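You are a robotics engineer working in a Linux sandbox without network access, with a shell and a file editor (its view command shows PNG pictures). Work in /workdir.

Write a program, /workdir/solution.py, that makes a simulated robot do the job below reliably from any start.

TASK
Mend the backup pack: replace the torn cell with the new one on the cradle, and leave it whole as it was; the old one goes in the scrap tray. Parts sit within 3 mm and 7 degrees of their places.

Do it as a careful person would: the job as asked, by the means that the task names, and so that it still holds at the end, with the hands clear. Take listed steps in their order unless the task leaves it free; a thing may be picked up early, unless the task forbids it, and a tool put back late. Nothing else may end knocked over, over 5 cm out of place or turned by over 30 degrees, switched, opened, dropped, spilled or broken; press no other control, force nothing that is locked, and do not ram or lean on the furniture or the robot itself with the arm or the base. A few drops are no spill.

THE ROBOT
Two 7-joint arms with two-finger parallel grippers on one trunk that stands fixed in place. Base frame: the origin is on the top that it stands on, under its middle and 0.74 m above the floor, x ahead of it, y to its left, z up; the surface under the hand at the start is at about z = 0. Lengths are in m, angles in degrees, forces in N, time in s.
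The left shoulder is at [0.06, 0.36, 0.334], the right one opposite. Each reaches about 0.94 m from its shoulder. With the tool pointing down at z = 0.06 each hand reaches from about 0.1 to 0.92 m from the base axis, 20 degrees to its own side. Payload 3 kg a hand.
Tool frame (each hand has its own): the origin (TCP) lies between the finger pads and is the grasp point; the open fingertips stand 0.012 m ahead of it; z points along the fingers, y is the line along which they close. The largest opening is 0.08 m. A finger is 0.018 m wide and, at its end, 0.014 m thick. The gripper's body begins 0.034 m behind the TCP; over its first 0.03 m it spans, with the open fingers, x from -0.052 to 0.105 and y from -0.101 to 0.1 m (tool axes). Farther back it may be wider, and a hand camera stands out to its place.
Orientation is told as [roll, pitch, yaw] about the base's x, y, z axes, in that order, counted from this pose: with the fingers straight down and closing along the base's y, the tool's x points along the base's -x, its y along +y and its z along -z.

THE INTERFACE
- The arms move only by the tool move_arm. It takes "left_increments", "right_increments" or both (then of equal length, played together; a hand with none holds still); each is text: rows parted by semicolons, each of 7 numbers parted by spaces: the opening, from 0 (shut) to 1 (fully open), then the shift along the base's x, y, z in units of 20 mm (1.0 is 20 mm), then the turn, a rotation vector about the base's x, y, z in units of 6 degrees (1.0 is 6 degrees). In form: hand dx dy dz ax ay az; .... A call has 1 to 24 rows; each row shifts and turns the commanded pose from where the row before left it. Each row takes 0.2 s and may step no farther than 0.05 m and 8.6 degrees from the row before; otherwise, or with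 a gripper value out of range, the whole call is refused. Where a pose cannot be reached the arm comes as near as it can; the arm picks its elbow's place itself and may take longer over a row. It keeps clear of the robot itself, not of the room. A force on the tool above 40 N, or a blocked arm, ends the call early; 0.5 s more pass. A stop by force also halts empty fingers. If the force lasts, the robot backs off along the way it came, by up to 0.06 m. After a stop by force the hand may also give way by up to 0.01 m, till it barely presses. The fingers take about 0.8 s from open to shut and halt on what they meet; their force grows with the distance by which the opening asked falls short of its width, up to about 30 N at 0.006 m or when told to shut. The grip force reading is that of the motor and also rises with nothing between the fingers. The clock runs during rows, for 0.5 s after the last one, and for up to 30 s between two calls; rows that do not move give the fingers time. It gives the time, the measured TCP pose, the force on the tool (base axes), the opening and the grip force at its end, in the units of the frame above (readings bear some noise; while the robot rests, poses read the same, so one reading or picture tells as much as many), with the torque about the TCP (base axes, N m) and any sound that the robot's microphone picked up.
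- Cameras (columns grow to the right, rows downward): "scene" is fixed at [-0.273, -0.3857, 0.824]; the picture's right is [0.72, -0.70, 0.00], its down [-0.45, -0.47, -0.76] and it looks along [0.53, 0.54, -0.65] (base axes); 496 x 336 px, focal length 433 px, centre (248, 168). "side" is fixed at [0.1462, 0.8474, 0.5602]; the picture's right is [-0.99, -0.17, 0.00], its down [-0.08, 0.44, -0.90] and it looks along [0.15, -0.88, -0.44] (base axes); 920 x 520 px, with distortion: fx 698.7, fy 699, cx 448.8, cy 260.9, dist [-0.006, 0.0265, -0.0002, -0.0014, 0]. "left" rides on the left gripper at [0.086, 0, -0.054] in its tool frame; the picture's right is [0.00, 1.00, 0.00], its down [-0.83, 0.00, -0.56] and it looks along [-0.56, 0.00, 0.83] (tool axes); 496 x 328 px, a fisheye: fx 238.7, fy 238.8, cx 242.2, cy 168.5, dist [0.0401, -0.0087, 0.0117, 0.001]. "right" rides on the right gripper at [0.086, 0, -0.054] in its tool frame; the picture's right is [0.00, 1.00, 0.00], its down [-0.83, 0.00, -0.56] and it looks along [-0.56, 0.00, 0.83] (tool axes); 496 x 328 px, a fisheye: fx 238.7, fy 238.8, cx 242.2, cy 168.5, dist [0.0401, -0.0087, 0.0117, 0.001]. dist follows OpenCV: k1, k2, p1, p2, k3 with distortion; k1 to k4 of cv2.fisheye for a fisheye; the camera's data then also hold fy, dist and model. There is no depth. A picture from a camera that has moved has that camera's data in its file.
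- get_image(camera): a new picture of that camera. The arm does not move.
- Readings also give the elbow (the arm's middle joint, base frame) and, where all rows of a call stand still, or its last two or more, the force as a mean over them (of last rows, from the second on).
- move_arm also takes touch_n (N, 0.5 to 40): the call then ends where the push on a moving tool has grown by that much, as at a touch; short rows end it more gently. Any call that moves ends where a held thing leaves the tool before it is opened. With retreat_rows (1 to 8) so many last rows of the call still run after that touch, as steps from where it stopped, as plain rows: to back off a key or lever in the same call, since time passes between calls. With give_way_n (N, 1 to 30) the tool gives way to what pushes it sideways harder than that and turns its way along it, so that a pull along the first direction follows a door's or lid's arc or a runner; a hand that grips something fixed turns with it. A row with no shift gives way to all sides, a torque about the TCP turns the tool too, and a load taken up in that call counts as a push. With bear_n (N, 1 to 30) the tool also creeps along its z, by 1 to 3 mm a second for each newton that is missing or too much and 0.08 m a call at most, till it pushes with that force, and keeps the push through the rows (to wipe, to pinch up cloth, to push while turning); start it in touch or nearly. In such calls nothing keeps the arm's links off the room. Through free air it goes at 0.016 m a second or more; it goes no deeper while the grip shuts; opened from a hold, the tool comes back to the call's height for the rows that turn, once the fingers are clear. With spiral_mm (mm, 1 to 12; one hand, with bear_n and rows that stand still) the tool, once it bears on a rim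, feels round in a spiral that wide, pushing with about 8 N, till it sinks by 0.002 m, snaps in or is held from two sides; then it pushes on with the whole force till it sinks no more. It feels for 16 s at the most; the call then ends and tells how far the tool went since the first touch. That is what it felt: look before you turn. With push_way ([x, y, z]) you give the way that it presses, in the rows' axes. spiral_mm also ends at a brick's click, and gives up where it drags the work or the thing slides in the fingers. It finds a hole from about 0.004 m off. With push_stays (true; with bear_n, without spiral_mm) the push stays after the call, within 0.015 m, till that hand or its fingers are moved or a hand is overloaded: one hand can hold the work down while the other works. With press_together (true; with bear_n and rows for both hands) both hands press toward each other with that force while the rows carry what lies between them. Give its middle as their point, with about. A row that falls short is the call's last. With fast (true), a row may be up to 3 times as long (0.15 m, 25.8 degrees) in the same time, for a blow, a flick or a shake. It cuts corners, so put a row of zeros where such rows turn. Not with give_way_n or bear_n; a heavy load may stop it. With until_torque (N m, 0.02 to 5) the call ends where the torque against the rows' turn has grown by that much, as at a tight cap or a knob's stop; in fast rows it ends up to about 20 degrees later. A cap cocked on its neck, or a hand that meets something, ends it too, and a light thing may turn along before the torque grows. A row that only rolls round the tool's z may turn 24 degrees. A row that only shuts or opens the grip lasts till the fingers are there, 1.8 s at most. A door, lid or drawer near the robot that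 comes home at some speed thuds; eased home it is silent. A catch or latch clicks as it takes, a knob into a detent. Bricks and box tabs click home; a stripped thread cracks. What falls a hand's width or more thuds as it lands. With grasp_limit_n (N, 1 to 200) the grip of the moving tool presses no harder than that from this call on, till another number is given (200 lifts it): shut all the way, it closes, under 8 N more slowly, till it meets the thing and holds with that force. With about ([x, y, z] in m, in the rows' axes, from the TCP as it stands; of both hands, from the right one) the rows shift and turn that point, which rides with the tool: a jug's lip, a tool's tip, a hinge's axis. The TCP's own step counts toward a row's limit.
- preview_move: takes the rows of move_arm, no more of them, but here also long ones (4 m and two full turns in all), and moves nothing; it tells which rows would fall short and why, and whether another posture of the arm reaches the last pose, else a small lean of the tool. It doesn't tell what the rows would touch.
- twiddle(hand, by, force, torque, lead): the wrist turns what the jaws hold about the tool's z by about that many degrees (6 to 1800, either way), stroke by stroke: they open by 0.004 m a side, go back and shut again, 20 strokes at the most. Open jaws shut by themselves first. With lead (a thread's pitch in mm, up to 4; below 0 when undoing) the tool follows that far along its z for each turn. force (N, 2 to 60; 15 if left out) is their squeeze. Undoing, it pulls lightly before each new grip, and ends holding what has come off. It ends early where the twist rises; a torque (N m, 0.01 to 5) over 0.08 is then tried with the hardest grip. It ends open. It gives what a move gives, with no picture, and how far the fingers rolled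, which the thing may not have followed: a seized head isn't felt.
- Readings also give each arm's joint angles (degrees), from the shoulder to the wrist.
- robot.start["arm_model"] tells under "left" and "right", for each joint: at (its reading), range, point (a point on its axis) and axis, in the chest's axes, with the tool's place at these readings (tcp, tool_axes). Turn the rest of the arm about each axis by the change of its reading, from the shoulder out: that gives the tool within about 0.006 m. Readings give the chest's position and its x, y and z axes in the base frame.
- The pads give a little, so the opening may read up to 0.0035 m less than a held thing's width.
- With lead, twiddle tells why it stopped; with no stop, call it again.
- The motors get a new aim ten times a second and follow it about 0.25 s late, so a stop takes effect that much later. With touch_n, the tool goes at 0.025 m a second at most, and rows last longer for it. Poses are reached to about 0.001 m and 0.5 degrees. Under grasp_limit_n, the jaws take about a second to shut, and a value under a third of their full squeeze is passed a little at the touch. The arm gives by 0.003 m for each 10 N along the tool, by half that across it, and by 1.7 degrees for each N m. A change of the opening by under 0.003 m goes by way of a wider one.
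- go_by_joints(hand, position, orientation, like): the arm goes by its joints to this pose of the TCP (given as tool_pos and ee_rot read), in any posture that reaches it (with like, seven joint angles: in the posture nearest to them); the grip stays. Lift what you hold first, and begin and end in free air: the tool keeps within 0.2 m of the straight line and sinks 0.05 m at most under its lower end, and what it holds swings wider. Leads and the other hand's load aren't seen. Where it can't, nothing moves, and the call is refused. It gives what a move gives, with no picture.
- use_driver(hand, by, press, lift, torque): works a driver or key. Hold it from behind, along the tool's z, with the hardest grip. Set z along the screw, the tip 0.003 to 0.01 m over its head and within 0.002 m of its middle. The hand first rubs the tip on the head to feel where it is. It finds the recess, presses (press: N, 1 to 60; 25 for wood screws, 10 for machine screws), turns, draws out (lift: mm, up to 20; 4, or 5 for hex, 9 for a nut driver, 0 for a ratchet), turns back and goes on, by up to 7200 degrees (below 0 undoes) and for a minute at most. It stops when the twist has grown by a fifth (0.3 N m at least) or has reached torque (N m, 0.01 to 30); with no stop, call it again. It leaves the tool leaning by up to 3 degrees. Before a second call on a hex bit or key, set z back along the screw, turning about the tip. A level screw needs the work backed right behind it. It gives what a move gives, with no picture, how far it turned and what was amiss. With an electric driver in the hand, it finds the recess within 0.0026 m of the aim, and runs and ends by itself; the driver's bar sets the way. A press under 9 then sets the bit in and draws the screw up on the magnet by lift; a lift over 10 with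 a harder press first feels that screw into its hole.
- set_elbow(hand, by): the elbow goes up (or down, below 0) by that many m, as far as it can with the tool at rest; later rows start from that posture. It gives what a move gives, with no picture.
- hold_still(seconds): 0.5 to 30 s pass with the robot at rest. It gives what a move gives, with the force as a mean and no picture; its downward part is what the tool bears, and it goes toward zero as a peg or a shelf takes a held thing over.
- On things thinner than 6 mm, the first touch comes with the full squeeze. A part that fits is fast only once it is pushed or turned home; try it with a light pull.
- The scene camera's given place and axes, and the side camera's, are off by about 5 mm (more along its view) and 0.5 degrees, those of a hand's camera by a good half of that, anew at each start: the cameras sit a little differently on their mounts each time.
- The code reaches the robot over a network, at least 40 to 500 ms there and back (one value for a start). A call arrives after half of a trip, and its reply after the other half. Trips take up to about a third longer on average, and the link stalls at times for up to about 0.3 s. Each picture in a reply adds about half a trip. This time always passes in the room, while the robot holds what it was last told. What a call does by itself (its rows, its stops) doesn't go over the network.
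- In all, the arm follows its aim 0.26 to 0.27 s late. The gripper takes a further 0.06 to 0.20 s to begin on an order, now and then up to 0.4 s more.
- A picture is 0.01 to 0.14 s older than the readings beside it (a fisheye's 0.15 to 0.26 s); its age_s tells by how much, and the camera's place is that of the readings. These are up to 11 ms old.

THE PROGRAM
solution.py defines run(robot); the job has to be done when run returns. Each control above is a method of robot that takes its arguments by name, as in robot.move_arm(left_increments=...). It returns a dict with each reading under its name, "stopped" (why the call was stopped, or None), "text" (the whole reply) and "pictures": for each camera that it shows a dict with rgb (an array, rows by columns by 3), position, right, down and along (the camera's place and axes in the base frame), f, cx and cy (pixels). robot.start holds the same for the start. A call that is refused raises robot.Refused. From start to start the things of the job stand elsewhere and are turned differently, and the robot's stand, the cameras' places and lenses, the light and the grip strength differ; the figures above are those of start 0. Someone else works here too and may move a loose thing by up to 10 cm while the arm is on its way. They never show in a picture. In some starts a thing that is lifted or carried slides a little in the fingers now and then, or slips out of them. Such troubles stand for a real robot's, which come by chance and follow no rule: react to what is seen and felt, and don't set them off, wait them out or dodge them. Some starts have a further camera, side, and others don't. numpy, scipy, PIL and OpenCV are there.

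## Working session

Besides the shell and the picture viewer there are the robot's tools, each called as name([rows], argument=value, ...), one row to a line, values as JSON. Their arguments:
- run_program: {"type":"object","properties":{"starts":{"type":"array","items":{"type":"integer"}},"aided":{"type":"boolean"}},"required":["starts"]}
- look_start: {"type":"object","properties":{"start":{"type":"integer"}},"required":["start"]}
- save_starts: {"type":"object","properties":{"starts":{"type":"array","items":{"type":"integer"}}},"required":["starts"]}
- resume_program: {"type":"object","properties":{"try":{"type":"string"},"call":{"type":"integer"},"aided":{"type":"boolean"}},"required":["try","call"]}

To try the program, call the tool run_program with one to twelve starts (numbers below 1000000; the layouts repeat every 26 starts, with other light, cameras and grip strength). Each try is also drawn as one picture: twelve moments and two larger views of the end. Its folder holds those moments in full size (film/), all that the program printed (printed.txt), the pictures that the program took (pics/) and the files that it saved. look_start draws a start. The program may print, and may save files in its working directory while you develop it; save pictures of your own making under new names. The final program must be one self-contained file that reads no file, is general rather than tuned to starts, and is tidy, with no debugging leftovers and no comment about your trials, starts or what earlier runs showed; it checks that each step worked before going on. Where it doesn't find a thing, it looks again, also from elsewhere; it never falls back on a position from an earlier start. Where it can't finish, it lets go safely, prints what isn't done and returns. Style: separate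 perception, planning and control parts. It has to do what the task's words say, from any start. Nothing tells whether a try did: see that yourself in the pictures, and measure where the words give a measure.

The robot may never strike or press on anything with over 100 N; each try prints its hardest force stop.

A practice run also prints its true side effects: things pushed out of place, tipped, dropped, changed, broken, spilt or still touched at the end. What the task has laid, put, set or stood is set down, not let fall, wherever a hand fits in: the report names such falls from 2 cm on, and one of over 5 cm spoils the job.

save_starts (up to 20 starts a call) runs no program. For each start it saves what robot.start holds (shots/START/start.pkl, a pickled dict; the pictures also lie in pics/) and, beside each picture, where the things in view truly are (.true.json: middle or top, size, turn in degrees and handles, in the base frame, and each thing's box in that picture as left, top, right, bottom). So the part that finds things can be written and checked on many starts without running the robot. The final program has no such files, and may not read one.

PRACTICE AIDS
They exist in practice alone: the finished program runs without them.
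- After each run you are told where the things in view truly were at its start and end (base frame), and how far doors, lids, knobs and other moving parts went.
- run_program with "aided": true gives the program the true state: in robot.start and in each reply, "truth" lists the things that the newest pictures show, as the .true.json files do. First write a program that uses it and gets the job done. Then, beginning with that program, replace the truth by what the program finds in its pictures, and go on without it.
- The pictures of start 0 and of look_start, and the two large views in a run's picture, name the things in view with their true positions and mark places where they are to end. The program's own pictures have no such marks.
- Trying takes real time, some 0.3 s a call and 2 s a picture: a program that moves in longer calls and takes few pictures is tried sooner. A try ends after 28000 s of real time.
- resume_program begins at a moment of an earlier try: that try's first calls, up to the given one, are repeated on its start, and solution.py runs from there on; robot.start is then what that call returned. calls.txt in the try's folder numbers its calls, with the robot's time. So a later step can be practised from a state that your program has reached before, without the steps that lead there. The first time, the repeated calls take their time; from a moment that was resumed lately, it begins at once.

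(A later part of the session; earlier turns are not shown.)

```bash
cd /workdir && cat src/c_vision.py src/d_search.py
```

```text
# ======================================================================================
# Perception: pictures and outlines
# ======================================================================================

COLOURS = {  # hue, saturation and value, once the lid's top counts as white
    "white": ((0, 360), (0.0, 0.2), (0.5, 9.0)),
    "black": ((0, 360), (0.0, 0.5), (0.0, 0.56)),
    "grey": ((0, 360), (0.0, 0.25), (0.2, 9.0)),
    "green": ((95, 170), (0.17, 1.0), (0.14, 9.0)),
    "yellow": ((35, 72), (0.35, 1.0), (0.25, 9.0)),
    "red": ((-35, 20), (0.4, 1.0), (0.2, 9.0)),
    "blue": ((207, 240), (0.33, 1.0), (0.22, 9.0)),
    "mat": ((188, 207), (0.24, 1.0), (0.25, 9.0)),
}

TONES = {  # what falls on the way out of a thing of that colour, and by how much at least
    "white": (lambda r, g, b: np.minimum(r, b), 0.07),
    "black": (lambda r, g, b: -np.maximum(r, b), 0.08),
    "green": (lambda r, g, b: g - np.maximum(r, b), 0.03),
    "yellow": (lambda r, g, b: np.minimum(r, g) - 0.8 * b, 0.06),
    "red": (lambda r, g, b: r - g, 0.10),
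    "blue": (lambda r, g, b: b - 0.95 * g, 0.04),
}


@dataclass
class Camera:
    """What has been learnt of a hand's camera: its pose in the hand's frame, and its colour cast."""
    mount: np.ndarray = None
    white: np.ndarray = None


class View:
    """One picture of a hand's fisheye camera."""

    def __init__(self, picture, camera, hand, opening):
        self.raw = picture["rgb"].astype(np.float32)
        self.camera, self.hand, self.opening = camera, hand, opening
        self.focal = np.array([picture["f"], picture["fy"]])
        self.centre = np.array([picture["cx"], picture["cy"]])
        self.lens = np.append(np.asarray(picture["dist"])[::-1], 1.0)
        if camera.mount is None:
            given = make_pose(picture["position"])
            axes = np.column_stack([picture["right"], picture["down"], picture["along"]])
            given[:3, :3] = Rotation.from_matrix(axes).as_matrix()
            camera.mount = inverse(hand) @ given
        self.balance()

    def balance(self):
        white = self.camera.white
        if white is None:
            paleness = self.raw.min(2)
            white = np.median(self.raw[paleness >= np.percentile(paleness, 80)], 0)
        self.rgb = self.raw / white.astype(np.float32)
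        self.hsv = cv2.cvtColor(cv2.GaussianBlur(self.rgb, (0, 0), 0.7), cv2.COLOR_RGB2HSV)
        self.masks = {}

    @property
    def pose(self):
        return self.hand @ self.camera.mount

    @property
    def eye(self):
        return self.pose[:3, 3]

    def mask(self, colour):
        """1 where the picture has the colour, or one of several parted by spaces."""
        if colour not in self.masks:
            hue, saturation, value = np.moveaxis(self.hsv, 2, 0)
            found = np.zeros(hue.shape, bool)
            for (h0, h1), (s0, s1), (v0, v1) in (COLOURS[name] for name in colour.split()):
                found |= (((hue - h0) % 360 <= h1 - h0) & (s0 <= saturation) & (saturation <= s1)
                          & (v0 <= value) & (value <= v1))
            self.masks[colour] = found.astype(np.float32)
        return self.masks[colour]

    def project(self, points, mount_step=None):
        pose = self.pose if mount_step is None else self.pose @ mount_step
        local = transform(inverse(pose), points)
        across = np.maximum(np.hypot(local[..., 0], local[..., 1]), 1e-9)
        angle = np.arctan2(across, local[..., 2])
        scale = angle * np.polyval(self.lens, angle ** 2) / across
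        return local[..., :2] * scale[..., None] * self.focal + self.centre

    def rays(self, pixels):
        flat = (np.asarray(pixels, float) - self.centre) / self.focal
        angles = np.linspace(0, 1.5, 600)
        angle = np.interp(np.linalg.norm(flat, axis=-1), angles * np.polyval(self.lens, angles ** 2), angles)
        local = np.concatenate([unit(flat) * np.sin(angle)[..., None], np.cos(angle)[..., None]], -1)
        return local @ self.pose[:3, :3].T

    def on_level(self, pixels, z):
        """Where the pixels' rays meet the level plane at height z."""
        rays = self.rays(pixels)
        return self.eye + rays * ((z - self.eye[2]) / np.minimum(rays[..., 2], -1e-3))[..., None]

    def in_picture(self, points):
        pixels = self.project(points)
        framed = np.all((pixels > 3) & (pixels < np.array(self.raw.shape[1::-1]) - 4), -1)
        return framed & (np.linalg.norm((pixels - self.centre) / self.focal, axis=-1) < 1.1)

    def in_line_with(self, thing, points):
        """Whether each point falls where the picture has the thing."""
        back = inverse(thing.pose)
        return thing.bounds.hides(transform(back, self.eye), transform(back, 2 * points - self.eye))

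    def shows(self, points):
        """Whether each point is in the picture and not behind a finger."""
        shown = self.in_picture(points)
        to_hand = inverse(self.hand)
        eye, local = transform(to_hand, self.eye), transform(to_hand, points)
        for box in finger_boxes(self.opening):
            shown &= ~box.hides(eye, local, margin=0.002)
        return shown


def sample(image, pixels):
    """The image's values at the pixels, which may have any shape (..., 2)."""
    flat = np.asarray(pixels, np.float32)
    flat = flat.reshape(-1, flat.shape[-2] if flat.ndim > 2 else 1, 2)
    values = cv2.remap(image, flat, None, cv2.INTER_LINEAR, borderMode=cv2.BORDER_REPLICATE)
    return values.reshape(np.shape(pixels)[:-1] + image.shape[2:])


@dataclass
class Edges:
    """Points of a thing's outline, and where one picture has the edges that go with them."""
    view: View
    points: np.ndarray
    pixels: np.ndarray
    normals: np.ndarray
    sought: int

    def misses(self, pose, mount_step=None):
        pixels = self.view.project(transform(pose, self.points), mount_step)
        return np.sum((pixels - self.pixels) * self.normals, -1)


def find_edges(view, solid, others, pose, reach):
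    """Seeks the solid's outline within so many pixels of where the pose puts it."""
    eye = transform(inverse(pose), view.eye)
    points, ways, inward = solid.outline(eye)
    shown = view.shows(transform(pose, points))
    for other in others:
        shown &= ~other.hides(eye, points, margin=-0.0004)
    points, ways, inward = points[shown], ways[shown], inward[shown]
    if not len(points):
        return Edges(view, points, np.zeros((0, 2)), np.zeros((0, 2)), 0)
    pixels = view.project(transform(pose, points))
    normals = unit(view.project(transform(pose, points + 0.0005 * ways)) - pixels)[:, ::-1] * (1, -1)
    inward = view.project(transform(pose, points + 0.0005 * inward)) - pixels
    normals *= -np.sign(np.sum(normals * inward, -1, keepdims=True))

    def across(image, offsets):
        return sample(image, pixels[:, None] + offsets[..., None] * normals[:, None])

    offsets = np.arange(-reach - 2.5, reach + 2.6, 0.5)
    tone, least = TONES[solid.colour]
    tones = tone(*np.moveaxis(across(view.rgb, offsets), 2, 0))
    falls = ndimage.correlate1d(tones, -np.sign(np.arange(-4, 5)) / 4, axis=1) / least
    peaks = (falls > 1) & (falls >= ndimage.maximum_filter1d(falls, 5, axis=1))
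    merit = np.where(peaks, np.minimum(falls / 3, 1) - 0.3 * np.abs(offsets) / reach, 0)[:, 5:-5]
    found, offset = merit.max(1) > 0, offsets[5:-5][merit.argmax(1)]
    for _ in range(2):  # the edge lies where the colour is half way from inside to outside
        colours = across(view.rgb, offset[:, None] + np.arange(-2.75, 2.8, 0.5))
        inside, outside = colours[:, :2].mean(1, keepdims=True), colours[:, -2:].mean(1, keepdims=True)
        step = inside - outside
        share = np.sum((colours[:, 2:-2] - outside) * step, -1) / np.maximum(np.sum(step * step, -1), 1e-6)
        offset = offset - 2 + 0.5 * np.clip(share, 0, 1).sum(1)
    pixels = pixels + offset[:, None] * normals
    return Edges(view, points[found], pixels[found], normals[found], len(points))


def all_edges(views, solids, pose, reach):
    return [find_edges(view, solid, [other for other in solids if other is not solid], pose, reach)
            for view in views for solid in solids if solid.colour]


@dataclass
class Fit:
    pose: np.ndarray
    share: float    # of the outline in view that was found where the pose puts it
    count: float    # points found there


def fit_outline(views, solids, guess, slack, reaches=(14, 8, 4, 2), mount_slack=(0,) * 6):
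    """Moves the guessed pose till the outline meets the pictures' edges.

    slack tells how far the guess may be off along and about its axes, in mm and degrees.
    With mount_slack the camera's place on its mount is corrected as well.
    """
    slack = np.append(slack, mount_slack).astype(float)
    free = slack > 0
    camera = views[0].camera
    mount, pose, step = camera.mount, guess, np.zeros(12)
    for reach in reaches:
        edges = [e for e in all_edges(views, solids, pose, reach) if len(e.points)]
        if not edges:
            return Fit(guess, 0.0, 0)
        back, scale = inverse(camera.mount) @ mount, max(0.4, reach / 5)

        def residuals(values):
            step[free] = values
            moved, mount_step = guess @ nudge(step[:6]), back @ nudge(step[6:])
            misses = np.concatenate([e.misses(moved, mount_step) for e in edges])
            return np.append(scale * np.sign(misses) * np.sqrt(np.log1p((misses / scale) ** 2)), values / slack[free])

        step[free] = least_squares(residuals, step[free], method="lm", ftol=1e-4, max_nfev=150).x
        pose, camera.mount = guess @ nudge(step[:6]), mount @ nudge(step[6:])
    edges = all_edges(views, solids, pose, 2)
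    count = sum(float(np.sum(np.exp(-(e.misses(pose) / 1.5) ** 2))) for e in edges)
    return Fit(pose, count / max(1, sum(e.sought for e in edges)), count)


# ======================================================================================
# Perception: finding things
# ======================================================================================

class BenchMap:
    """The pictures' colours laid out on level planes over a part of the bench, leaving out the taken things."""

    def __init__(self, views, low, high, step, taken=()):
        self.views, self.low, self.step, self.taken = views, np.asarray(low, float), step, taken
        self.grid = np.stack(np.meshgrid(*(np.arange(a, b, step) for a, b in zip(low, high)), indexing="ij"), -1)
        self.layers = {}

    def layer(self, colour, z):
        """How far each place at that height has the colour, from -1 to 1; 0 where none shows it."""
        z = round(z / self.step) * self.step
        if (colour, z) not in self.layers:
            points = np.dstack([self.grid, np.full(self.grid.shape[:2], z)])
            votes = voters = 0
            for view in self.views:
                coloured, shown = sample(view.mask(colour), view.project(points)), view.in_picture(points)
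                for other in self.taken:
                    coloured[view.in_line_with(other, points)] = 0
                votes, voters = votes + (2 * coloured - 1) * shown, voters + shown
            self.layers[colour, z] = votes / np.maximum(1, voters)
        return self.layers[colour, z]

    def score(self, probes, pose):
        """For each place of a thing turned like the pose: how well its probes meet their colours."""
        rows, columns = self.grid.shape[:2]
        total = np.zeros((rows, columns))
        for colour, points, weight in probes:
            for point in transform(pose, points):
                i, j = np.round(point[:2] / self.step).astype(int)
                if abs(i) < rows and abs(j) < columns:
                    total[max(0, -i):rows - max(0, i), max(0, -j):columns - max(0, j)] += (
                        self.layer(colour, point[2])[max(0, i):rows + min(0, i), max(0, j):columns + min(0, j)]
                        * (weight / len(points)))
        return total


def rim_points(solid, outward):
    """Points round a solid's top face, so far outside its edge."""
    half = np.maximum(solid.half[:2] + outward, 0)
    ring = [(x, y) for x in np.linspace(-1, 1, 7) for y in np.linspace(-1, 1, 5) if max(abs(x), abs(y)) == 1]
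    top = solid.half[2] * (0.5 if isinstance(solid, Rod) else 1.0)
    return np.c_[np.array(ring) * half, np.full(len(ring), top)] + solid.centre


def colour_share(views, colour, points):
    """The share of the points in view that have the colour; 0 if none is in view."""
    values = np.concatenate([sample(view.mask(colour), view.project(points))[view.shows(points)] for view in views])
    return float(values.mean()) if len(values) else 0.0


def likeness(views, thing, pose):
    """How well the thing's colours show where the pose puts them, and not round it; 0 to 1."""
    eye = transform(inverse(pose), views[-1].eye)
    body, *marks = [colour_share(views, solid.colour, transform(pose, solid.face(eye)))
                    for solid in thing.solids if solid.colour]
    around = colour_share(views, thing.body.colour, transform(pose, rim_points(thing.body, 0.007)))
    return min(1.0, body / 0.4) * min(1.0, 0.5 + min(marks, default=1.0)) * min(1.0, 1.4 - around)


def is_mistaken(views, thing, pose, others):
    """Whether, in one of the pictures, the pose puts the thing just where one of the others shows."""
    faces = [transform(pose, thing.body.face(transform(inverse(pose), view.eye))) for view in views]
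    return any(view.in_line_with(other, face).mean() > 0.7 for view, face in zip(views, faces) for other in others)


def lies_on_side(view, thing):
    """Whether the thing's top is plain where the nearer of its holes should be."""
    if not thing.hole_x:
        return False
    end = np.sign(transform(inverse(thing.pose), view.eye)[0])
    points = transform(thing.pose, [(end * (thing.hole_x + x), 0, thing.top) for x in np.linspace(-0.008, 0.002, 11)])
    brightness = sample(view.hsv, view.project(points))[:, 2]
    return view.shows(points).all() and brightness.min() > 0.75 * brightness.max()


def candidates(views, thing, z, low, high, taken, most=4):
    """Rough poses at which the pictures have a patch of the thing's colour and shape."""
    body = thing.body
    step = float(np.clip(min(body.half[:2]) / 8, 0.004, 0.006))
    inside = [point for point in rim_points(body, -1.5 * step) if all(mark.gap(point) > 0 for mark in thing.solids[1:])]
    probes = [(body.colour, inside, 1.0), (body.colour, rim_points(body, 0.006 + step), -0.8)]
    bench = BenchMap(views, low, high, step, taken)
    yaws = np.arange(-45, 46, 3.0) if thing.rest_pitch else np.arange(0, 180, 5.0)
    scores = np.array([bench.score(probes, make_pose((0, 0, z), 0, thing.rest_pitch, yaw)) for yaw in yaws])
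    best, poses = scores.max(0), []
    while len(poses) < most and best.max() > 0.35:
        place = np.unravel_index(best.argmax(), best.shape)
        yaw = yaws[scores[(slice(None), *place)].argmax()]
        poses.append(make_pose((*bench.grid[place], z), 0, thing.rest_pitch, yaw))
        best[np.linalg.norm(bench.grid - bench.grid[place], axis=-1) < 0.6 * body.half[0]] = -9
    return poses


LYING = (8, 8, 0, 0, 0, 5)       # slack of a thing that lies level at a known height
ANYHOW = (8, 8, 8, 10, 10, 5)
SEATED = (3, 3, 1, 1, 3, 3)
HELD = (4, 0.5, 2, 0.5, 5, 0.7)  # the pads let it slide and turn only in their plane


def best_fit(views, thing, guesses, slack, reaches=(8, 4, 2), taken=()):
    """The pose that suits the pictures best, from any of the guesses and not where one of the taken things is."""
    slack = np.multiply(slack, (1, 1, 1, not thing.slim, 1, 1))
    best, best_merit = None, 0.33
    for guess in guesses:
        fit = fit_outline(views, thing.solids, guess, slack, reaches)
        if fit.count >= 25 and fit.share > best_merit and not is_mistaken(views, thing, fit.pose, taken):
            merit = fit.share * likeness(views, thing, fit.pose)
            if merit > best_merit + 0.03:
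                best, best_merit = fit.pose, merit
    return best


def either_way(thing, poses):
    return poses + [pose @ HALF_TURN for pose in poses if thing.two_ended]


def search(views, thing, heights, slack=LYING, around=None, taken=(), tilts=((0, 0),)):
    """Seeks a thing near a place, or on the whole bench; None if it isn't there."""
    if not views:
        return None
    low, high = ((0.0, -0.5), (0.8, 0.6)) if around is None else (around[:2, 3] - 0.25, around[:2, 3] + 0.25)
    guesses = [tilted(thing, pose, *tilt) for z in heights for pose in candidates(views, thing, z, low, high, taken)
               for tilt in tilts]
    pose = best_fit(views, thing, either_way(thing, guesses), slack, taken=taken)
    if pose is not None and not thing.two_ended and thing.pose is not None and pose[:3, 0] @ thing.pose[:3, 0] < 0:
        pose = pose @ HALF_TURN
    return pose


def search_anyhow(views, thing, around, taken):
    """Seeks a thing that may lie askew on top of others."""
    heights = thing.rest_z + np.array([0, 0.008, 0.026, 0.042])
    pose = search(views, thing, heights, ANYHOW, around, taken)
    if pose is None or tilt_of(pose) > 8:
        tilts = [(0, 0), (0, 18), (0, -18)] + [(22, 0), (-22, 0)] * (not thing.slim)
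        pose = search(views, thing, heights[1:], ANYHOW, around, taken, tilts)
    return None if pose is None else levelled(thing, pose)


def laid_flat(views, thing, pose, within):
    """The pose fitted anew flat on the bench, if it is within so much of that."""
    if pose[2, 3] > thing.rest_z + within or tilt_of(pose) > 10:
        return pose
    return fit_outline(views, thing.solids, flat(pose, thing.rest_z), LYING, (6, 4, 2)).pose


def measure_hold(view, thing, expected):
    """The held thing's pose in the hand's frame, or None if the picture doesn't show it."""
    steps = sorted(itertools.product((0, -3, 3, -7, 7), (0, -4), (0, -5, 5, -12, 12)), key=np.linalg.norm)
    guesses = [view.hand @ nudge((x, 0, z, 0, pitch, 0)) @ expected for x, z, pitch in steps]
    slack = np.abs(expected[:3, :3].T) @ np.reshape(HELD, (2, 3)).T
    pose = best_fit([view], thing, guesses, slack.T.ravel(), reaches=(6, 3, 2))
    return None if pose is None else levelled(thing, inverse(view.hand) @ pose)


def learn_white(views, lid):
    """Takes the camera's colour cast from the lid's top."""
    points = transform(lid.pose, rim_points(lid.solids[0], -0.015))
    views[0].camera.white = np.median(np.vstack([sample(v.raw, v.project(points))[v.shows(points)] for v in views]), 0)
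    for view in views:
        view.balance()


def calibrate(views, lid):
    """Corrects the camera's mount by views of the closed lid from several sides; gives the lid's pose."""
    fit = fit_outline(views, lid.solids, lid.pose, LYING, (20, 14, 8, 4, 2), mount_slack=(4, 4, 6, 0.5, 0.5, 0.5))
    return fit.pose if fit.share > 0.55 else None


def find_torn_slot(views, cell, slots):
    """The pose of the slot whose cell shows bare metal, with x to its plus end; None if unclear."""
    bare = [np.mean([colour_share([view], "grey", transform(slot, cell.solids[-1].face(transform(inverse(slot), view.eye))))
                     for view in views]) for slot in slots]
    second, first = np.sort(bare)[-2:]
    slot = slots[int(np.argmax(bare))]
    marks = np.array([(x, y, 0.008) for x in (cell.solids[1].centre[0], CONTACT_X) for y in (-0.003, 0, 0.003)])
    plus, minus = (colour_share(views, "red", transform(slot, marks * (end, 1, 1))) for end in (1, -1))
    if first - second < 0.2 or abs(plus - minus) < 0.3:
        return None
    return slot if plus > minus else slot @ make_pose(yaw=180)


class FreeMat:
    """How far each place lies from anything that isn't bare mat round the pack."""
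    STEP = 0.005

    def __init__(self, views, pack):
        bench = BenchMap(views, (0.0, -0.5), (0.8, 0.7), self.STEP)
        points = np.dstack([bench.grid, np.zeros(bench.grid.shape[:2])])
        bare = np.any([(sample(view.mask("mat"), view.project(points)) > 0.5) & view.shows(points) for view in views], 0)
        patches, _ = ndimage.label(ndimage.binary_opening(ndimage.median_filter(bare, 3), iterations=2))
        near = np.linalg.norm(bench.grid - pack.pose[:2, 3], axis=-1) < 0.2
        self.low, self.room = bench.low, ndimage.distance_transform_edt(np.isin(patches, patches[near & (patches > 0)]))

    def corners(self):
        """The lowest and the highest x and y of the mat."""
        places = self.low + self.STEP * np.argwhere(self.room)
        return places.min(0), places.max(0)

    def margin(self, points):
        index = np.clip(np.round((points[..., :2] - self.low) / self.STEP).astype(int), 0, np.array(self.room.shape) - 1)
        return self.STEP * self.room[index[..., 0], index[..., 1]]
```

```bash
cd /workdir && cat src/e_planning.py src/f_control.py
```

```text
# ======================================================================================
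# Planning
# ======================================================================================

WORK_BEARING, REST_BEARING = 40, -125   # an arm's turn about its base, toward the middle
NEAREST, FARTHEST = 0.33, 0.78          # from its shoulder, a hand works with the elbow up
FULL_OPENING = 0.08
FINGERTIP = 0.012                       # ahead of the TCP

HAND_POINTS = np.vstack([box.surface() for box in (
    Box((0.04, 0.196, 0.01), (0, 0, 0.039)), Box((0.06, 0.204, 0.065), (0, 0, 0.074)),   # body
    Box((0.03, 0.04, 0.045), (0.037, 0, 0.0565)),                                        # box on its back
    Box((0.03, 0.04, 0.02), (-0.09, 0, 0.054)), Box((0.09, 0.04, 0.035), (-0.075, 0, 0.08)))])  # camera
FINGER_POINTS = np.vstack([box.surface(0.007) for box in finger_boxes(0)[3:]])
MAST = [Capsule((0, 0, 0), (0, 0, 0.05), 0.062), Capsule((-0.04, 0, 0.08), (-0.08, 0, 0.6), 0.02)]


@dataclass
class Margins:
    """The least gaps that are planned for. The arm's allows for its elbow straying aside."""
    arm: float
    hand: float
    fingers: float


ROOMY, PLAIN, TIGHT = Margins(0.04, 0.009, 0.002), Margins(0.014, 0.004, 0.002), Margins(0.004, 0.0015, 0.001)
PASSING, LOOKING = Margins(0.03, 0.003, 0.003), Margins(0.035, 0.015, 0.015)


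class ArmShape:
    """Where an arm's links are for a pose of its hand, with the elbow up."""

    def __init__(self, shoulder):
        self.shoulder = np.asarray(shoulder, float)
        self.sign = -np.sign(self.shoulder[1])

    def bearing(self, hand):
        x, y = hand[:2, 3] - self.shoulder[:2]
        return self.sign * np.degrees(np.arctan2(y, x))

    def middle_yaw(self, hand):
        """The hand's yaw at which the last joint is in the middle of its range."""
        return self.sign * (self.bearing(hand) + 45)

    def reaches(self, hand):
        tips, wrist = np.linalg.norm((transform(hand, [(0, 0, 0), (0, 0, 0.2)]) - self.shoulder)[:, :2], axis=1)
        return (NEAREST <= min(tips + 0.03, wrist) and wrist <= FARTHEST and tilt_of(hand) < 50
                and abs(wrapped(yaw_of(hand) - self.middle_yaw(hand))) < 148)

    def up_the_forearm(self, wrist):
        span = np.linalg.norm(self.shoulder - wrist)
        line = (self.shoulder - wrist) / span
        angle = np.radians(12) + np.arccos(np.clip((span ** 2 + 0.393 ** 2 - 0.327 ** 2) / (2 * span * 0.393), -1, 1))
        return np.cos(angle) * line + np.sin(angle) * unit((0, 0, 1) - line[2] * line)

    def spheres(self, hand):
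        """Centres and radii of spheres round the wrist and the forearm."""
        up = hand[:3, 2]
        top = hand[:3, 3] + 0.207 * up
        back = homeward = unit((self.shoulder - top) * (1, 1, 0))
        forearm = np.zeros(3)
        for _ in range(4):  # the wrist lies back from the hand's top, on the side that the forearm leans to
            back = 0.2 * back + 0.1 * homeward + forearm
            back = unit(back - (back @ up) * up)
            wrist = top + 0.088 * back
            forearm = self.up_the_forearm(wrist)
        bulge = self.sign * 0.078 * np.cross(back, up)
        centres = [transform(hand, (0.045, -0.045 * self.sign, 0.135))]
        centres += [top - down * up for down in (0.08, 0.04, -0.01)] + [(top + wrist) / 2]
        centres += [wrist + way * forearm for way in (0, 0.06, 0.12, 0.18, 0.24)]
        centres += [wrist + bulge + way * forearm for way in (0, 0.06, 0.12)]
        return np.array(centres), np.array([0.03] + [0.048] * 4 + [0.055] * 8)

    def between(self, start, end, step=0.02, turn=8.0):
        """Poses on the way, turning the way round that the last joint allows."""
        ends = []
        for pose in (start, end):
            roll, pitch, yaw = angles_of(pose)
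            ends.append(np.array([*pose[:3, 3], roll, pitch, wrapped(yaw, self.middle_yaw(pose))]))
        change = ends[1] - ends[0]
        count = max(1, int(np.ceil(max(np.linalg.norm(change[:3]) / step, np.abs(change[3:]).sum() / turn))))
        return [make_pose(state[:3], *state[3:]) for state in np.linspace(*ends, count + 1)[1:]]

    def resting_links(self):
        """The arm's foot, column and shoulder while it is turned away."""
        foot, neck = self.shoulder * (1, 1, 0), self.shoulder * (1, 1, 0.6)
        across = transform(make_pose(yaw=self.sign * REST_BEARING), (0, 0.072, 0))
        return [Capsule(foot + (0, 0, 0.06), foot + (-0.1, 0, 0.06), 0.096), Capsule(foot, neck, 0.074),
                Capsule(neck, self.shoulder + across, 0.074), Capsule(neck, self.shoulder - across, 0.074)]


@dataclass
class Load:
    thing: Thing
    hold: np.ndarray    # its pose in the hand's frame

    def width(self):
        by_the_ends = abs(self.hold[1, 0]) > 0.7
        return 2 * self.thing.body.half[0] if by_the_ends else self.thing.width

    def opening_at(self, pose, extra=0.014):
        """How wide the fingers open round the thing there; between the pack's cells there is no room."""
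        cramped = self.thing.round and self.thing.is_in_seat(pose)
        return min(FULL_OPENING, self.width() + (0.0008 if cramped else extra))


class Scene:
    """All that a hand has to keep clear of."""

    def __init__(self, things, arm_shapes):
        self.things = things
        self.robot = [link for shape in arm_shapes for link in shape.resting_links()] + MAST
        self.walls = []

    def fence_in(self, low, high):
        """Keeps the hands off the wall behind the mat, and off the benches on both sides of it."""
        self.walls = [Box((1, 4, 4), (high[0] + 0.505, 0, 0)),
                      *[Box((2, 1, 0.28), (0, y, 0.14)) for y in (low[1] - 0.59, high[1] + 0.59)]]

    def others(self, thing):
        return [other for other in self.things if other is not thing and other.pose is not None]

    def clear(self, shape, hand, opening, load, margins, hosts=()):
        """Whether the arm fits there. The load may touch the hosts."""
        centres, radii = shape.spheres(hand)
        finger = FINGER_POINTS + (0, opening / 2, 0)
        groups = [centres, transform(hand, HAND_POINTS), transform(hand, np.vstack([finger, finger * (1, -1, 1)])),
                  transform(hand @ load.hold, load.thing.surface) if load else np.zeros((0, 3))]
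        if min((centres[:, 2] - radii).min(), groups[1][:, 2].min()) < margins.hand or groups[2][:, 2].min() < -0.004:
            return False
        points, sizes = np.vstack(groups), [len(group) for group in groups]
        for obstacle in self.others(load and load.thing) + self.walls + self.robot:
            for_arm = 0 if obstacle in self.robot else margins.arm  # the robot keeps its links off itself
            needs = np.repeat([for_arm, margins.hand, margins.fingers, -1 if obstacle in hosts else margins.hand], sizes)
            needs[:len(radii)] += radii
            if np.any(obstacle.gap(points) < needs):
                return False
        return True

    def hosts(self, thing, pose, within=0.012):
        """The things that the thing lies in, on, against or round at that pose."""
        points, back = transform(pose, thing.surface), inverse(pose)
        touched = [other for other in self.others(thing) + self.walls + self.robot if other.gap(points).min() < within]
        return touched + [other for other in self.others(thing)
                          if thing.bounds.gap(transform(back @ other.pose, other.surface)).min() < 0]

    def workable(self, shape, load, pose, opening, margins):
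        """Whether the arm can hold the load like that at the pose, and come straight up from there."""
        hand = pose @ inverse(load.hold)
        if not shape.reaches(hand):
            return False
        shut = replace(margins, fingers=-0.001)  # nothing else may come between the pads
        if load.thing.is_in_seat(pose):
            if not suits_seat(load):
                return False
            margins = shut = replace(margins, fingers=-1)
        hosts = self.hosts(load.thing, pose)
        return (all(self.clear(shape, raised(hand, up), opening, load, margins, hosts) for up in (0, 0.03, 0.06))
                and self.clear(shape, hand, load.width(), load, shut, hosts))

    def can_slide(self, thing, shift):
        """Whether the thing runs into nothing on that way."""
        swept = transform(thing.pose, thing.surface) + spaced((0, 0, 0), shift, 0.004)[:, None]
        return all(gaps.min() > min(gaps[0].min(), 0) - 0.002 for gaps in (other.gap(swept) for other in self.others(thing)))

    def can_stroke(self, shape, thing, hand, shift):
        """Whether the hand, with its shut fingertips on the thing, has room for that shift."""
        load, others = Load(thing, np.eye(4)), self.others(thing) + self.walls + self.robot
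        return all(shape.reaches(pose) and self.clear(shape, pose, 0, load, TIGHT, others)
                   for pose in (shifted(hand, step) for step in spaced((0, 0, 0), shift, 0.006)))

    def routes(self, shape, start, end, opening, load):
        """Ways that go up, across and down in the clear, the lowest first. A detour turns the hand in the open."""
        places = [make_pose((x, y, 0)) for x in np.arange(0.2, 0.41, 0.05) for y in np.arange(-0.24, 0.25, 0.06)
                  if np.linalg.norm((x, y) - shape.shoulder[:2]) > NEAREST - 0.02]
        places.sort(key=lambda place: distance(place, start) + distance(place, end))
        detours = [[]] + [[shifted(pose, place[:3, 3] - pose[:3, 3]) for pose in (start, end)] for place in places[:20]]
        heights = max(start[2, 3], end[2, 3]) + np.array([0, 0.02, 0.04, 0.06, 0.09, 0.13, 0.2, 0.3])
        for z, detour in sorted(itertools.product(heights, detours), key=lambda way: way[0] + 0.025 * bool(way[1])):
            stops = [at_height(pose, z) for pose in (start, *detour, end)]
            across = (raised(pose, -0.012) for a, b in zip(stops, stops[1:]) for pose in shape.between(a, b))
            if (all(self.clear(shape, pose, opening, load, PASSING) for pose in across)
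                    and all(self.clear(shape, pose, opening, load, TIGHT) for pose in shape.between(stops[-1], end))):
                yield stops + [end]


def holds_for(thing):
    """Ways to grip the thing, the plainest first, each as its pose in the hand."""
    if thing.round:
        across, by_the_ends = (0, 180), (90, -90)
        families = [([0], [0], (0, 10, -10), across), ([0], (8, -8), (0, 10, -10), across),
                    ([0], [0], (22, -22, 35, -35), across), ([0], [0], (0, 12, -12, 24, -24), by_the_ends),
                    ([0], (12, -12, 24, -24), (0, 12, -12), by_the_ends), ((11, -11, 22, -22), [0], [0], across)]
    else:
        families = [([0], (0, 3, -3, 6, -6), [0], (0, 180)), ([0], (0, 6, -6, 15, -15), (0, 20, -20), (0, 180))]
        if thing.width > 2 * thing.body.half[1]:
            families.append(((15, -15, 30, -30, 50, -50), (0, 15, -15), [0], (0, 180)))
    for along, roll, pitch, yaw in itertools.chain(*(itertools.product(*family) for family in families)):
        dip = np.radians(0.006 * abs(pitch) + (0 if thing.round else 0.02 * abs(roll)))  # of the fingers' corners
        yield inverse(make_pose((along / 1000, 0, 0), roll=roll) @ make_pose(pitch=pitch, yaw=yaw)
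                      @ make_pose((0, 0, thing.grip_z + dip)))


def squared(thing, hold):
    """The hold once the pads have turned the thing square to them and into their middle."""
    axes = np.hstack([hold[:3, :3], -hold[:3, :3]]).T
    result = hold.copy()
    result[:3, :3] = Rotation.align_vectors([(0, 1, 0)], [axes[axes[:, 1].argmax()]])[0].as_matrix() @ hold[:3, :3]
    result[1, 3] = 0
    return levelled(thing, result)


def suits_seat(load):
    """Whether fingers that hold the thing like that have room beside it in the pack."""
    hand = inverse(levelled(load.thing, load.hold))
    return abs(hand[1, 1]) > 0.98 and tilt_of(hand) < 14 and abs(hand[0, 3]) < (0.009 if load.thing.round else 0.025)


def fingertips_on(thing, pose, yaw, across=0.0):
    """The pose of an upright hand whose fingertips touch the top of the thing at that pose."""
    return make_pose(transform(pose, (0, across, thing.top)) + (0, 0, FINGERTIP), yaw=yaw_of(pose) + yaw)


def shifts_for(thing):
    """Shifts along and across a thing, the shortest first."""
    lengths = [0] + [side * length for length in (0.022, 0.045, 0.07, 0.11, 0.16, 0.23) for side in (1, -1)]
    steps = sorted(itertools.product(lengths, lengths, [0]), key=np.linalg.norm)
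    return transform(make_pose(yaw=yaw_of(thing.pose)), steps[1:])


def drags_for(thing, shifts):
    """Strokes that draw a thing along by one of the shifts, each as the hand's pose and its shift."""
    for shift in shifts:
        for across, yaw in itertools.product((0, 0.006, -0.006), (90, -90, 0, 180)):
            yield fingertips_on(thing, thing.pose, yaw, across), shift


def tumbles_for(thing, pose):
    """Strokes that tip a square bar over, always the same way round: they bear on it just inside its leading edge."""
    return [(fingertips_on(thing, pose, yaw, 0.0118), 0.013 * pose[:3, 1]) for yaw in (90, -90)]


def seat_goals(thing):
    """The seat, then the seat rolled a little, for a hand that has to lean away from something."""
    rolls = (0,) if thing.round else (0, 2, -2, 4, -4, 6, -6, 8, -8)
    return [tilted(thing, thing.seat, roll) for roll in rolls]


def tray_goals(cell, tray):
    offsets = sorted(itertools.product((0, 0.014, -0.014), repeat=2), key=np.linalg.norm)
    return [make_pose(transform(tray.pose, (x, y, TRAY_FLOOR_Z + cell.rest_z)), yaw=yaw)
            for x, y in offsets for yaw in sorted(range(-165, 181, 15), key=abs)]


def parking_goals(thing, scene, mat, shape, near, reserved):
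    """Poses on the bare mat outside the reserved circles, the handiest for that arm first."""
    places = np.array(list(itertools.product(np.arange(0.1, 0.66, 0.015), np.arange(-0.4, 0.5, 0.02), [thing.rest_z])))
    underside = thing.surface[thing.surface[:, 2] < thing.surface[:, 2].min() + 1e-4] + (0, 0, 0.004)
    spots = []
    for turn in range(-150, 181, 30):
        turned = make_pose(yaw=yaw_of(near) + turn)
        feet = places[:, None] + transform(turned, underside)
        room = mat.margin(feet).min(1) + 0.005
        middles, feet, room = places[room > 0.012], feet[room > 0.012], room[room > 0.012]
        for other in scene.others(thing):
            room = np.minimum(room, other.gap(feet).min(1))
        for place, radius in reserved:
            room[np.linalg.norm(feet[..., :2] - place[:2, 3], axis=-1).min(1) < radius] = 0
        radii = np.linalg.norm((middles - shape.shoulder)[:, :2], axis=1)
        costs = (np.linalg.norm(middles[:, :2] - near[:2, 3], axis=1) + abs(turn) / 900 - 5 * np.minimum(room, 0.028)
                 - 2 * np.minimum(np.min([link.gap(middles) for link in scene.robot + scene.walls], 0), 0.14)
                 + 0.5 * ((radii < NEAREST + 0.02) | (radii > FARTHEST - 0.02)))
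        spots += [(cost, shifted(turned, middle)) for cost, middle, gap in zip(costs, middles, room) if gap > 0.012]
    return [pose for _, pose in sorted(spots, key=lambda spot: spot[0])]


# ======================================================================================
# Control
# ======================================================================================

SWING_Z = 0.42


class Mishap(Exception):
    """A step went wrong in a way that another attempt may put right."""


class GiveUp(Exception):
    """The job can't be finished."""


class Arm:
    def __init__(self, robot, name):
        self.robot, self.name = robot, name
        self.shape = ArmShape(np.add(robot.start["chest position"], robot.start["arm_model"][name]["point"][0]))
        self.camera = Camera()
        self.load = self.view = None
        self.sounds = []
        self.read(robot.start)
        self.aim, self.opening = self.pose, min(self.width, FULL_OPENING)

    def read(self, reply):
        self.pose = make_pose(reply[f"{self.name}_tool_pos"], *reply[f"{self.name}_ee_rot"])
        self.joints = reply[f"{self.name}_joint angles"]
        self.force = np.array(reply[f"{self.name}_wrist_force"])
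        self.width = reply[f"{self.name}_gripper_width"]
        self.sounds += re.findall(r"snap|pop|thud", " ".join(re.findall(r"heard:(.*)", reply.get("text", ""))))

    def heard_snap(self):
        return self.sounds[-1:] == ["snap"]

    def track_load(self):
        if self.load:
            thing = self.load.thing
            thing.pose = self.pose @ self.load.hold
            if self.width < 0.5 * thing.width:
                self.load, thing.pose = None, flat(thing.pose, thing.rest_z)
                raise Mishap(f"the {thing.name} slipped out of the fingers")

    def rows(self, poses):
        rows = [(self.opening / FULL_OPENING, *(b[:3, 3] - a[:3, 3]) / 0.02, *turn_between(a, b) / 6)
                for a, b in zip([self.aim] + poses, poses)]
        return {f"{self.name}_increments": "; ".join(" ".join(f"{value:.5f}" for value in row) for row in rows)}

    def play(self, poses, **options):
        """Goes through the poses, a row each; tells whether it got to the last."""
        for first in range(0, len(poses), 24):
            batch = poses[first:first + 24]
            reply = self.robot.move_arm(**self.rows(batch), **options)
            self.read(reply)
            if not reply["stopped"]:
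                self.aim = batch[-1]
            elif "on the row's line" in reply["text"]:
                way = [pose for a, b in zip([self.aim] + batch, batch) for pose in self.shape.between(a, b, 0.0002)]
                self.aim = min(way, key=lambda pose: distance(pose, self.pose))
            else:
                self.aim = self.pose
            self.track_load()
            if reply["stopped"]:
                return False
        return True

    def follow(self, stops, step=0.035, **options):
        poses = [pose for a, b in zip([self.aim] + stops, stops) if distance(a, b) + angle_between(a, b) > 1e-5
                 for pose in self.shape.between(a, b, step)]
        return self.play(poses + [stops[-1]], **options)

    def can_follow(self, stops):
        poses = [pose for a, b in zip([self.aim] + stops, stops) for pose in self.shape.between(a, b, 0.5, 90)]
        return "fall short" not in self.robot.preview_move(**self.rows(poses[:24]))["text"]

    def aim_for(self, target, gain=1.0):
        """The aim that moves the hand by what it still lacks of the target."""
        aim = shifted(self.aim, gain * (target[:3, 3] - self.pose[:3, 3]))
        aim[:3, :3] = nudge((0, 0, 0, *gain * turn_between(self.pose, target)))[:3, :3] @ aim[:3, :3]
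        return aim

    def settle(self, target, tolerance=0.0004):
        """Corrects the aim till the hand is over the target."""
        for _ in range(6):
            miss = np.abs(target[:3, 3] - self.pose[:3, 3]) * (1, 1, 0.3)
            if miss.max() < tolerance and angle_between(self.pose, target) < 1000 * tolerance:
                return
            self.play([self.aim_for(target, 0.7)])

    def lower(self, by, touch, step=None):
        """Goes straight down till it meets something with that force."""
        self.follow([raised(self.aim, -by)], step or (0.004 if by > 0.015 else 0.002), touch_n=touch)

    def lower_to(self, z, touch, within=0.001):
        """Goes straight down to that height, trying anew after a touch; tells how far it stayed above it."""
        for _ in range(3):
            if self.pose[2, 3] - z > within:
                self.lower(self.pose[2, 3] - z, touch)
        return self.pose[2, 3] - z

    def bear_down(self, force, lowest):
        """Goes down in short steps till it bears on something with that force."""
        free_force = self.force[2]
        self.lower(self.pose[2, 3] - lowest, touch=force, step=0.002)
        for _ in range(8):
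            if self.force[2] - free_force < force and self.pose[2, 3] > lowest:
                self.play([raised(self.aim, -0.001)] * 3)

    def rise(self, by, step=0.02):
        top = raised(self.aim, by)
        if not any(self.follow([top], step) for _ in range(3)):
            raise Mishap("the hand is held back on its way up")

    def set_fingers(self, opening):
        self.opening = min(opening, FULL_OPENING)
        if not any(self.play([self.aim] * 3) for _ in range(3)):
            raise Mishap("the fingers are jammed")

    def release(self, opening):
        self.load = None
        self.set_fingers(opening)

    def look(self):
        self.view = View(self.robot.get_image(camera=self.name)["pictures"][self.name], self.camera, self.pose, self.width)
        return self.view

    def take_posture(self, pose, like):
        for _ in range(2):
            reply = self.robot.go_by_joints(hand=self.name, position=pose[:3, 3].tolist(),
                                            orientation=angles_of(pose).tolist(), like=[float(angle) for angle in like])
            self.read(reply)
            self.aim = self.pose if reply["stopped"] else pose
            self.track_load()
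            if not reply["stopped"]:
                return
        raise Mishap(f"the {self.name} arm is held up")

    def straighten(self):
        """Brings the elbow, which strays aside as the hand goes about, back over the arm."""
        _, lean, twist, bend, roll, nod, spin = self.joints
        if abs(twist) > 12 and tilt_of(self.aim) < 8:
            with suppress(self.robot.Refused):
                self.take_posture(self.aim, (self.shape.bearing(self.aim), lean, 0, bend, 0, nod, spin + roll))

    def swing_to(self, bearing):
        """Turns the raised arm about its base, in the posture with the elbow up."""
        self.rise(max(0.0, SWING_Z - self.aim[2, 3]), step=0.035)
        start, foot = self.shape.bearing(self.pose), self.shape.shoulder * (1, 1, 0)
        for turn in np.linspace(start, bearing, 1 + max(1, int(np.ceil(abs(bearing - start) / 56))))[1:]:
            pose = make_pose(foot, yaw=self.shape.sign * turn) @ make_pose((0.48, 0, SWING_Z))
            self.take_posture(pose, (turn, -14, 0, 122, 0, 73, 0))
```

```bash
cd /workdir && cat harness.py; cat br.sh ev.sh sh.sh; ls runs | tail -12
```

```text
# ---------------- DEV HARNESS ----------------
import pickle as _pk, traceback as _tb, time as _tm, inspect as _ins
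_LOG=open('log.txt','w'); _S=dict(n=0,call=0,clock=0,depth=0,job=None)
def _f(x):
    if isinstance(x,np.ndarray) and x.shape==(4,4): return '[%.1f %.1f %.1f|%.1f %.1f %.1f]'%(*(x[:3,3]*1000),*angles_of(x))
    if isinstance(x,(Thing,Arm)): return x.name
    if isinstance(x,View): return 'v%d'%x.n
    if isinstance(x,Load): return 'hold'+_f(x.hold)
    if isinstance(x,(float,np.floating)): return '%.4g'%x
    if isinstance(x,(list,tuple)): return '('+','.join(map(_f,x[:6]))+')'
    if callable(x) or isinstance(x,np.ndarray): return '.'
    return str(x)[:60]
def _log(t): _LOG.write('%6.1f #%d %s%s\n'%(_S['clock'],_S['call'],' '*_S['depth'],t)); _LOG.flush()
def _wrap(fn,name,pre=True,skip=0):
    def w(*a,**k):
        d=name+'('+', '.join(map(_f,a[skip:]))+')'
        if pre: _log('> '+d)
        _S['depth']+=1; t=_tm.process_time()
        try: r=fn(*a,**k)
        except Exception as e:
            if not getattr(e,'_l',0): _log('!! %s in %s: %s'%(type(e).__name__,name,e)); e._l=1
            raise
        finally: _S['depth']-=1
        t=_tm.process_time()-t
        if r is not None or not pre: _log('= '+(name if pre else d)+' -> '+_f(r)+(' cpu %.1f'%t if t>1 and not pre else ''))
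        return r
    return w
for _n in 'use stroke press_home find_again is_still_there pick_up set_down push_home seat sits_home park put_in_tray move set_aside stand_clear get_ready'.split(): setattr(Job,_n,_wrap(getattr(Job,_n),_n,True,1))
Job.choose_grip=_wrap(Job.choose_grip,'choose_grip',False,4); Job.draw_out=_wrap(Job.draw_out,'draw_out',False,1)
for _n in 'search_anyhow search measure_hold calibrate find_torn_slot'.split(): globals()[_n]=_wrap(globals()[_n],_n,False)
_bf=best_fit
def best_fit(views,thing,guesses,*a,**k):
    r=_bf(views,thing,guesses,*a,**k)
    p=r if r is not None else (guesses[0] if guesses else None)
    if p is not None: _log('fit %s %s n=%d %s share %.2f like %.2f'%(_f(views),thing.name,len(guesses),_f(r),fit_outline(views,thing.solids,p,LYING,()).share,likeness(views,thing,p)))
    return r
def _swivel(start,d,h):
    m=start['arm_model'][h]; q=d[h+'_joint angles']; T=np.eye(4); P=[]; A=[]
    for a,p,at,v in zip(m['axis'],m['point'],m['at'],q):
        P.append(transform(T,p)); A.append(T[:3,:3]@a); T=T@make_pose(p)@nudge((0,0,0,*np.multiply(a,v-at)))@make_pose(-np.array(p))
    hand=make_pose(d[h+'_tool_pos'],*d[h+'_ee_rot']); sh=ArmShape(np.add(start['chest position'],m['point'][0]))
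    up=hand[:3,2]; top=hand[:3,3]+.207*up; b=(sh.shoulder-top)*(1,1,0); b=unit(b-(b@up)*up); w=unit(P[4]+start['chest position']-top)
    _J.write('%d %s %s\n'%(_S['call'],h[0],' '.join(map(str,[*d[h+'_tool_pos'],*d[h+'_ee_rot'],*q,*d[h+'_elbow']])))); _J.flush()
    return np.degrees(np.arctan2(np.cross(b,w)@up,b@w))
_J=open('joints.txt','w')
class _Robot:
    def __init__(s,r): s.r=r; s.start=r.start; s.Refused=r.Refused
    def __getattr__(s,name):
        def call(**k):
            d=getattr(s.r,name)(**k); _S['call']+=1; _S['clock']=d.get('clock',_S['clock']); s.last=d
            h='left' if 'left_increments' in k or 'left' in (k.get('hand'),k.get('camera')) else 'right'
            ex=[l for l in d['text'].split('\n') if not l.startswith(('left_','right_','left joints','right joints','chest','head','clock','stops so','hardest press of base, trunk or arm so far: 0 ','truth'))]
            if name=='preview_move':
                if 'fall short' in d['text']: _log('preview: '+d['text'][:200])
            elif name!='get_image':
                _log('. %s n%d %s p%s r%s F%s w%.1f s%.0f %s'%(h[0],k.get(h+'_increments','').count(';')+1,'T' if 'touch_n' in k else '',np.round(np.array(d[h+'_tool_pos'])*1000,1).tolist(),d[h+'_ee_rot'],d[h+'_wrist_force'],d[h+'_gripper_width']*1000,_swivel(s.start,d,h),('** '+' | '.join(ex).replace("the force on the tool changed by as much as was asked; the commanded pose now lies on the row's line, as far along as the tool got",'TOUCH')[:330]) if ex else ''))
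            return d
        return call
_look=Arm.look
def _look2(s):
    _S['arm']=s
    v=_look(s); v.n=_S['n']; _S['n']+=1; d=s.robot.last; j=_S['job']
    pic=dict(d['pictures'][s.name]); pic['rgb']=cv2.imencode('.png',pic['rgb'])[1]
    _pk.dump(dict(pic=pic,hand=v.hand,w=v.opening,arm=s.name,mount=s.camera.mount,white=s.camera.white,truth=d.get('truth'),call=_S['call'],poses={t.name:t.pose for t in j.scene.things},seats={t.name:t.seat for t in j.scene.things}),open('v%03d.pkl'%v.n,'wb'))
    tr=''
    if d.get('truth'): tr=' TRUE '+'; '.join('%s %s y%s t%s'%(t['name'],t['centre'],t['yaw'],t['tilt']) for t in d['truth'] if 'centre' in t and np.linalg.norm(np.array(t['centre'][:2])-v.hand[:2,3])<0.012)
    _log('LOOK v%d%s'%(v.n,tr)); return v
Arm.look=_look2
_init=Job.__init__
def _init2(s,r): _S['job']=s; _init(s,r)
Job.__init__=_init2
_run=run
def run(robot):
    try: _run(_Robot(robot))
    except Exception: _log(_tb.format_exc()); print(_tb.format_exc()[-700:])
    _log('END cpu %.0f'%_tm.process_time())
#!/bin/bash
# br.sh run from to : brief story
./sh.sh $1 $2 $3 260 | grep -E "heard: thud|limit|blocked|DROP|!!|> (press|set_aside|move)|= (search_any|sits_home -> F|stroke|push_home -> F)|choose|hold.*None" | cut -d' ' -f2- | sed -E 's/ r\[[^]]*\]//; s/, (\[[^]]*\]|None), \([a-z0-9 ,]*\)\)//; s/= search_anyhow\(/S/; s/= choose_grip\(\) -> /G/; s/ cpu [0-9.]+//; s/Mishap in //; s/\.0([] |])/\1/g' | grep -v "heard: thud$" | cut -c1-${4:-100}
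#!/bin/bash
# ev.sh runprefix : unusual events
for d in /workdir/runs/$1*; do echo "== $(basename $d)"; grep -E "\*\*|!!|is_still_there -> False|push_home -> False|sits_home -> False|measure_hold.*None|Error" $d/log.txt | grep -vE "TOUCH$|\*\* heard: (pop|snap)$|TOUCH \| heard: snap$" | sed -E 's/ +/ /g; s/ r\[[^]]*\]//; s/; the commanded pose is now the measured one//' | cut -c1-${3:-170} | head -${2:-6}; done
#!/bin/bash
# sh.sh run from to : log lines between calls
awk -v a=$2 -v b=$3 '{n=substr($2,2)+0; if(n>=a&&n<=b)print}' /workdir/runs/$1/log.txt | sed -E 's/ +/ /g' | grep -vE "LOOK v[0-9]+( TRUE )?$|> (use|is_still_there|sits_home)" | cut -c1-${4:-200}
024_start141
024_start147
024_start150
024_start154
025_start157
025_start162
025_start164
025_start165
025_start170
025_start176
025_start177
025_start181
```

```bash
cd /workdir && grep -n "doesn't go home" runs/025_start177/log.txt | head -3 | cut -c1-150; ./br.sh 025_start177 0 2000 | grep -n "far clip" | head -30
```

```text
893: 991.5 #677   !! Mishap in seat: the far clip doesn't go home
1059:1128.8 #809   !! Mishap in seat: the far clip doesn't go home
1220:1261.0 #936   !! Mishap in seat: the far clip doesn't go home
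17:302.7 #199 > move(far clip, ., .)
32:613.4 #383 > move(far clip, ., .)
34:634.8 #399 ** DROP far clip from [352.5 -12.2 100.6|0.1 0.3 92.6]
35:637.7 #401 !! seat: the far clip slipped out of the fingers
36:649 #412 S(v62,v63,v64), far clip -> [329 3.7 34.1|0 0.1 -179.8]
38:669.1 #424 > set_aside(far clip, .)
39:698.3 #445 S(v68,v69,v70), far clip -> [192.5 157.5 13.8|0 0.4 120]
41:716.9 #458 > set_aside(far clip, .)
43:767.4 #492 S(v75,v76,v77), far clip -> [192.1 160.8 13.8|0 0.2 120.1]
45:786.7 #506 > set_aside(far clip, .)
47:836.8 #539 S(v82,v83,v84), far clip -> [183.5 156.7 15.6|-0 0.2 119.7]
57:991.5 #677 !! seat: the far clip doesn't go home
66:#809 !! seat: the far clip doesn't go home
75:#936 !! seat: the far clip doesn't go home
88:#1070 !! seat: the far clip doesn't go home
98:#1199 !! seat: the far clip doesn't go home
108:#1325 !! seat: the far clip doesn't go home
117:#1444 !! seat: the far clip doesn't go home
126:#1567 !! seat: the far clip doesn't go home
127:#1568 !! GiveUp in move: the far clip doesn't go home
```

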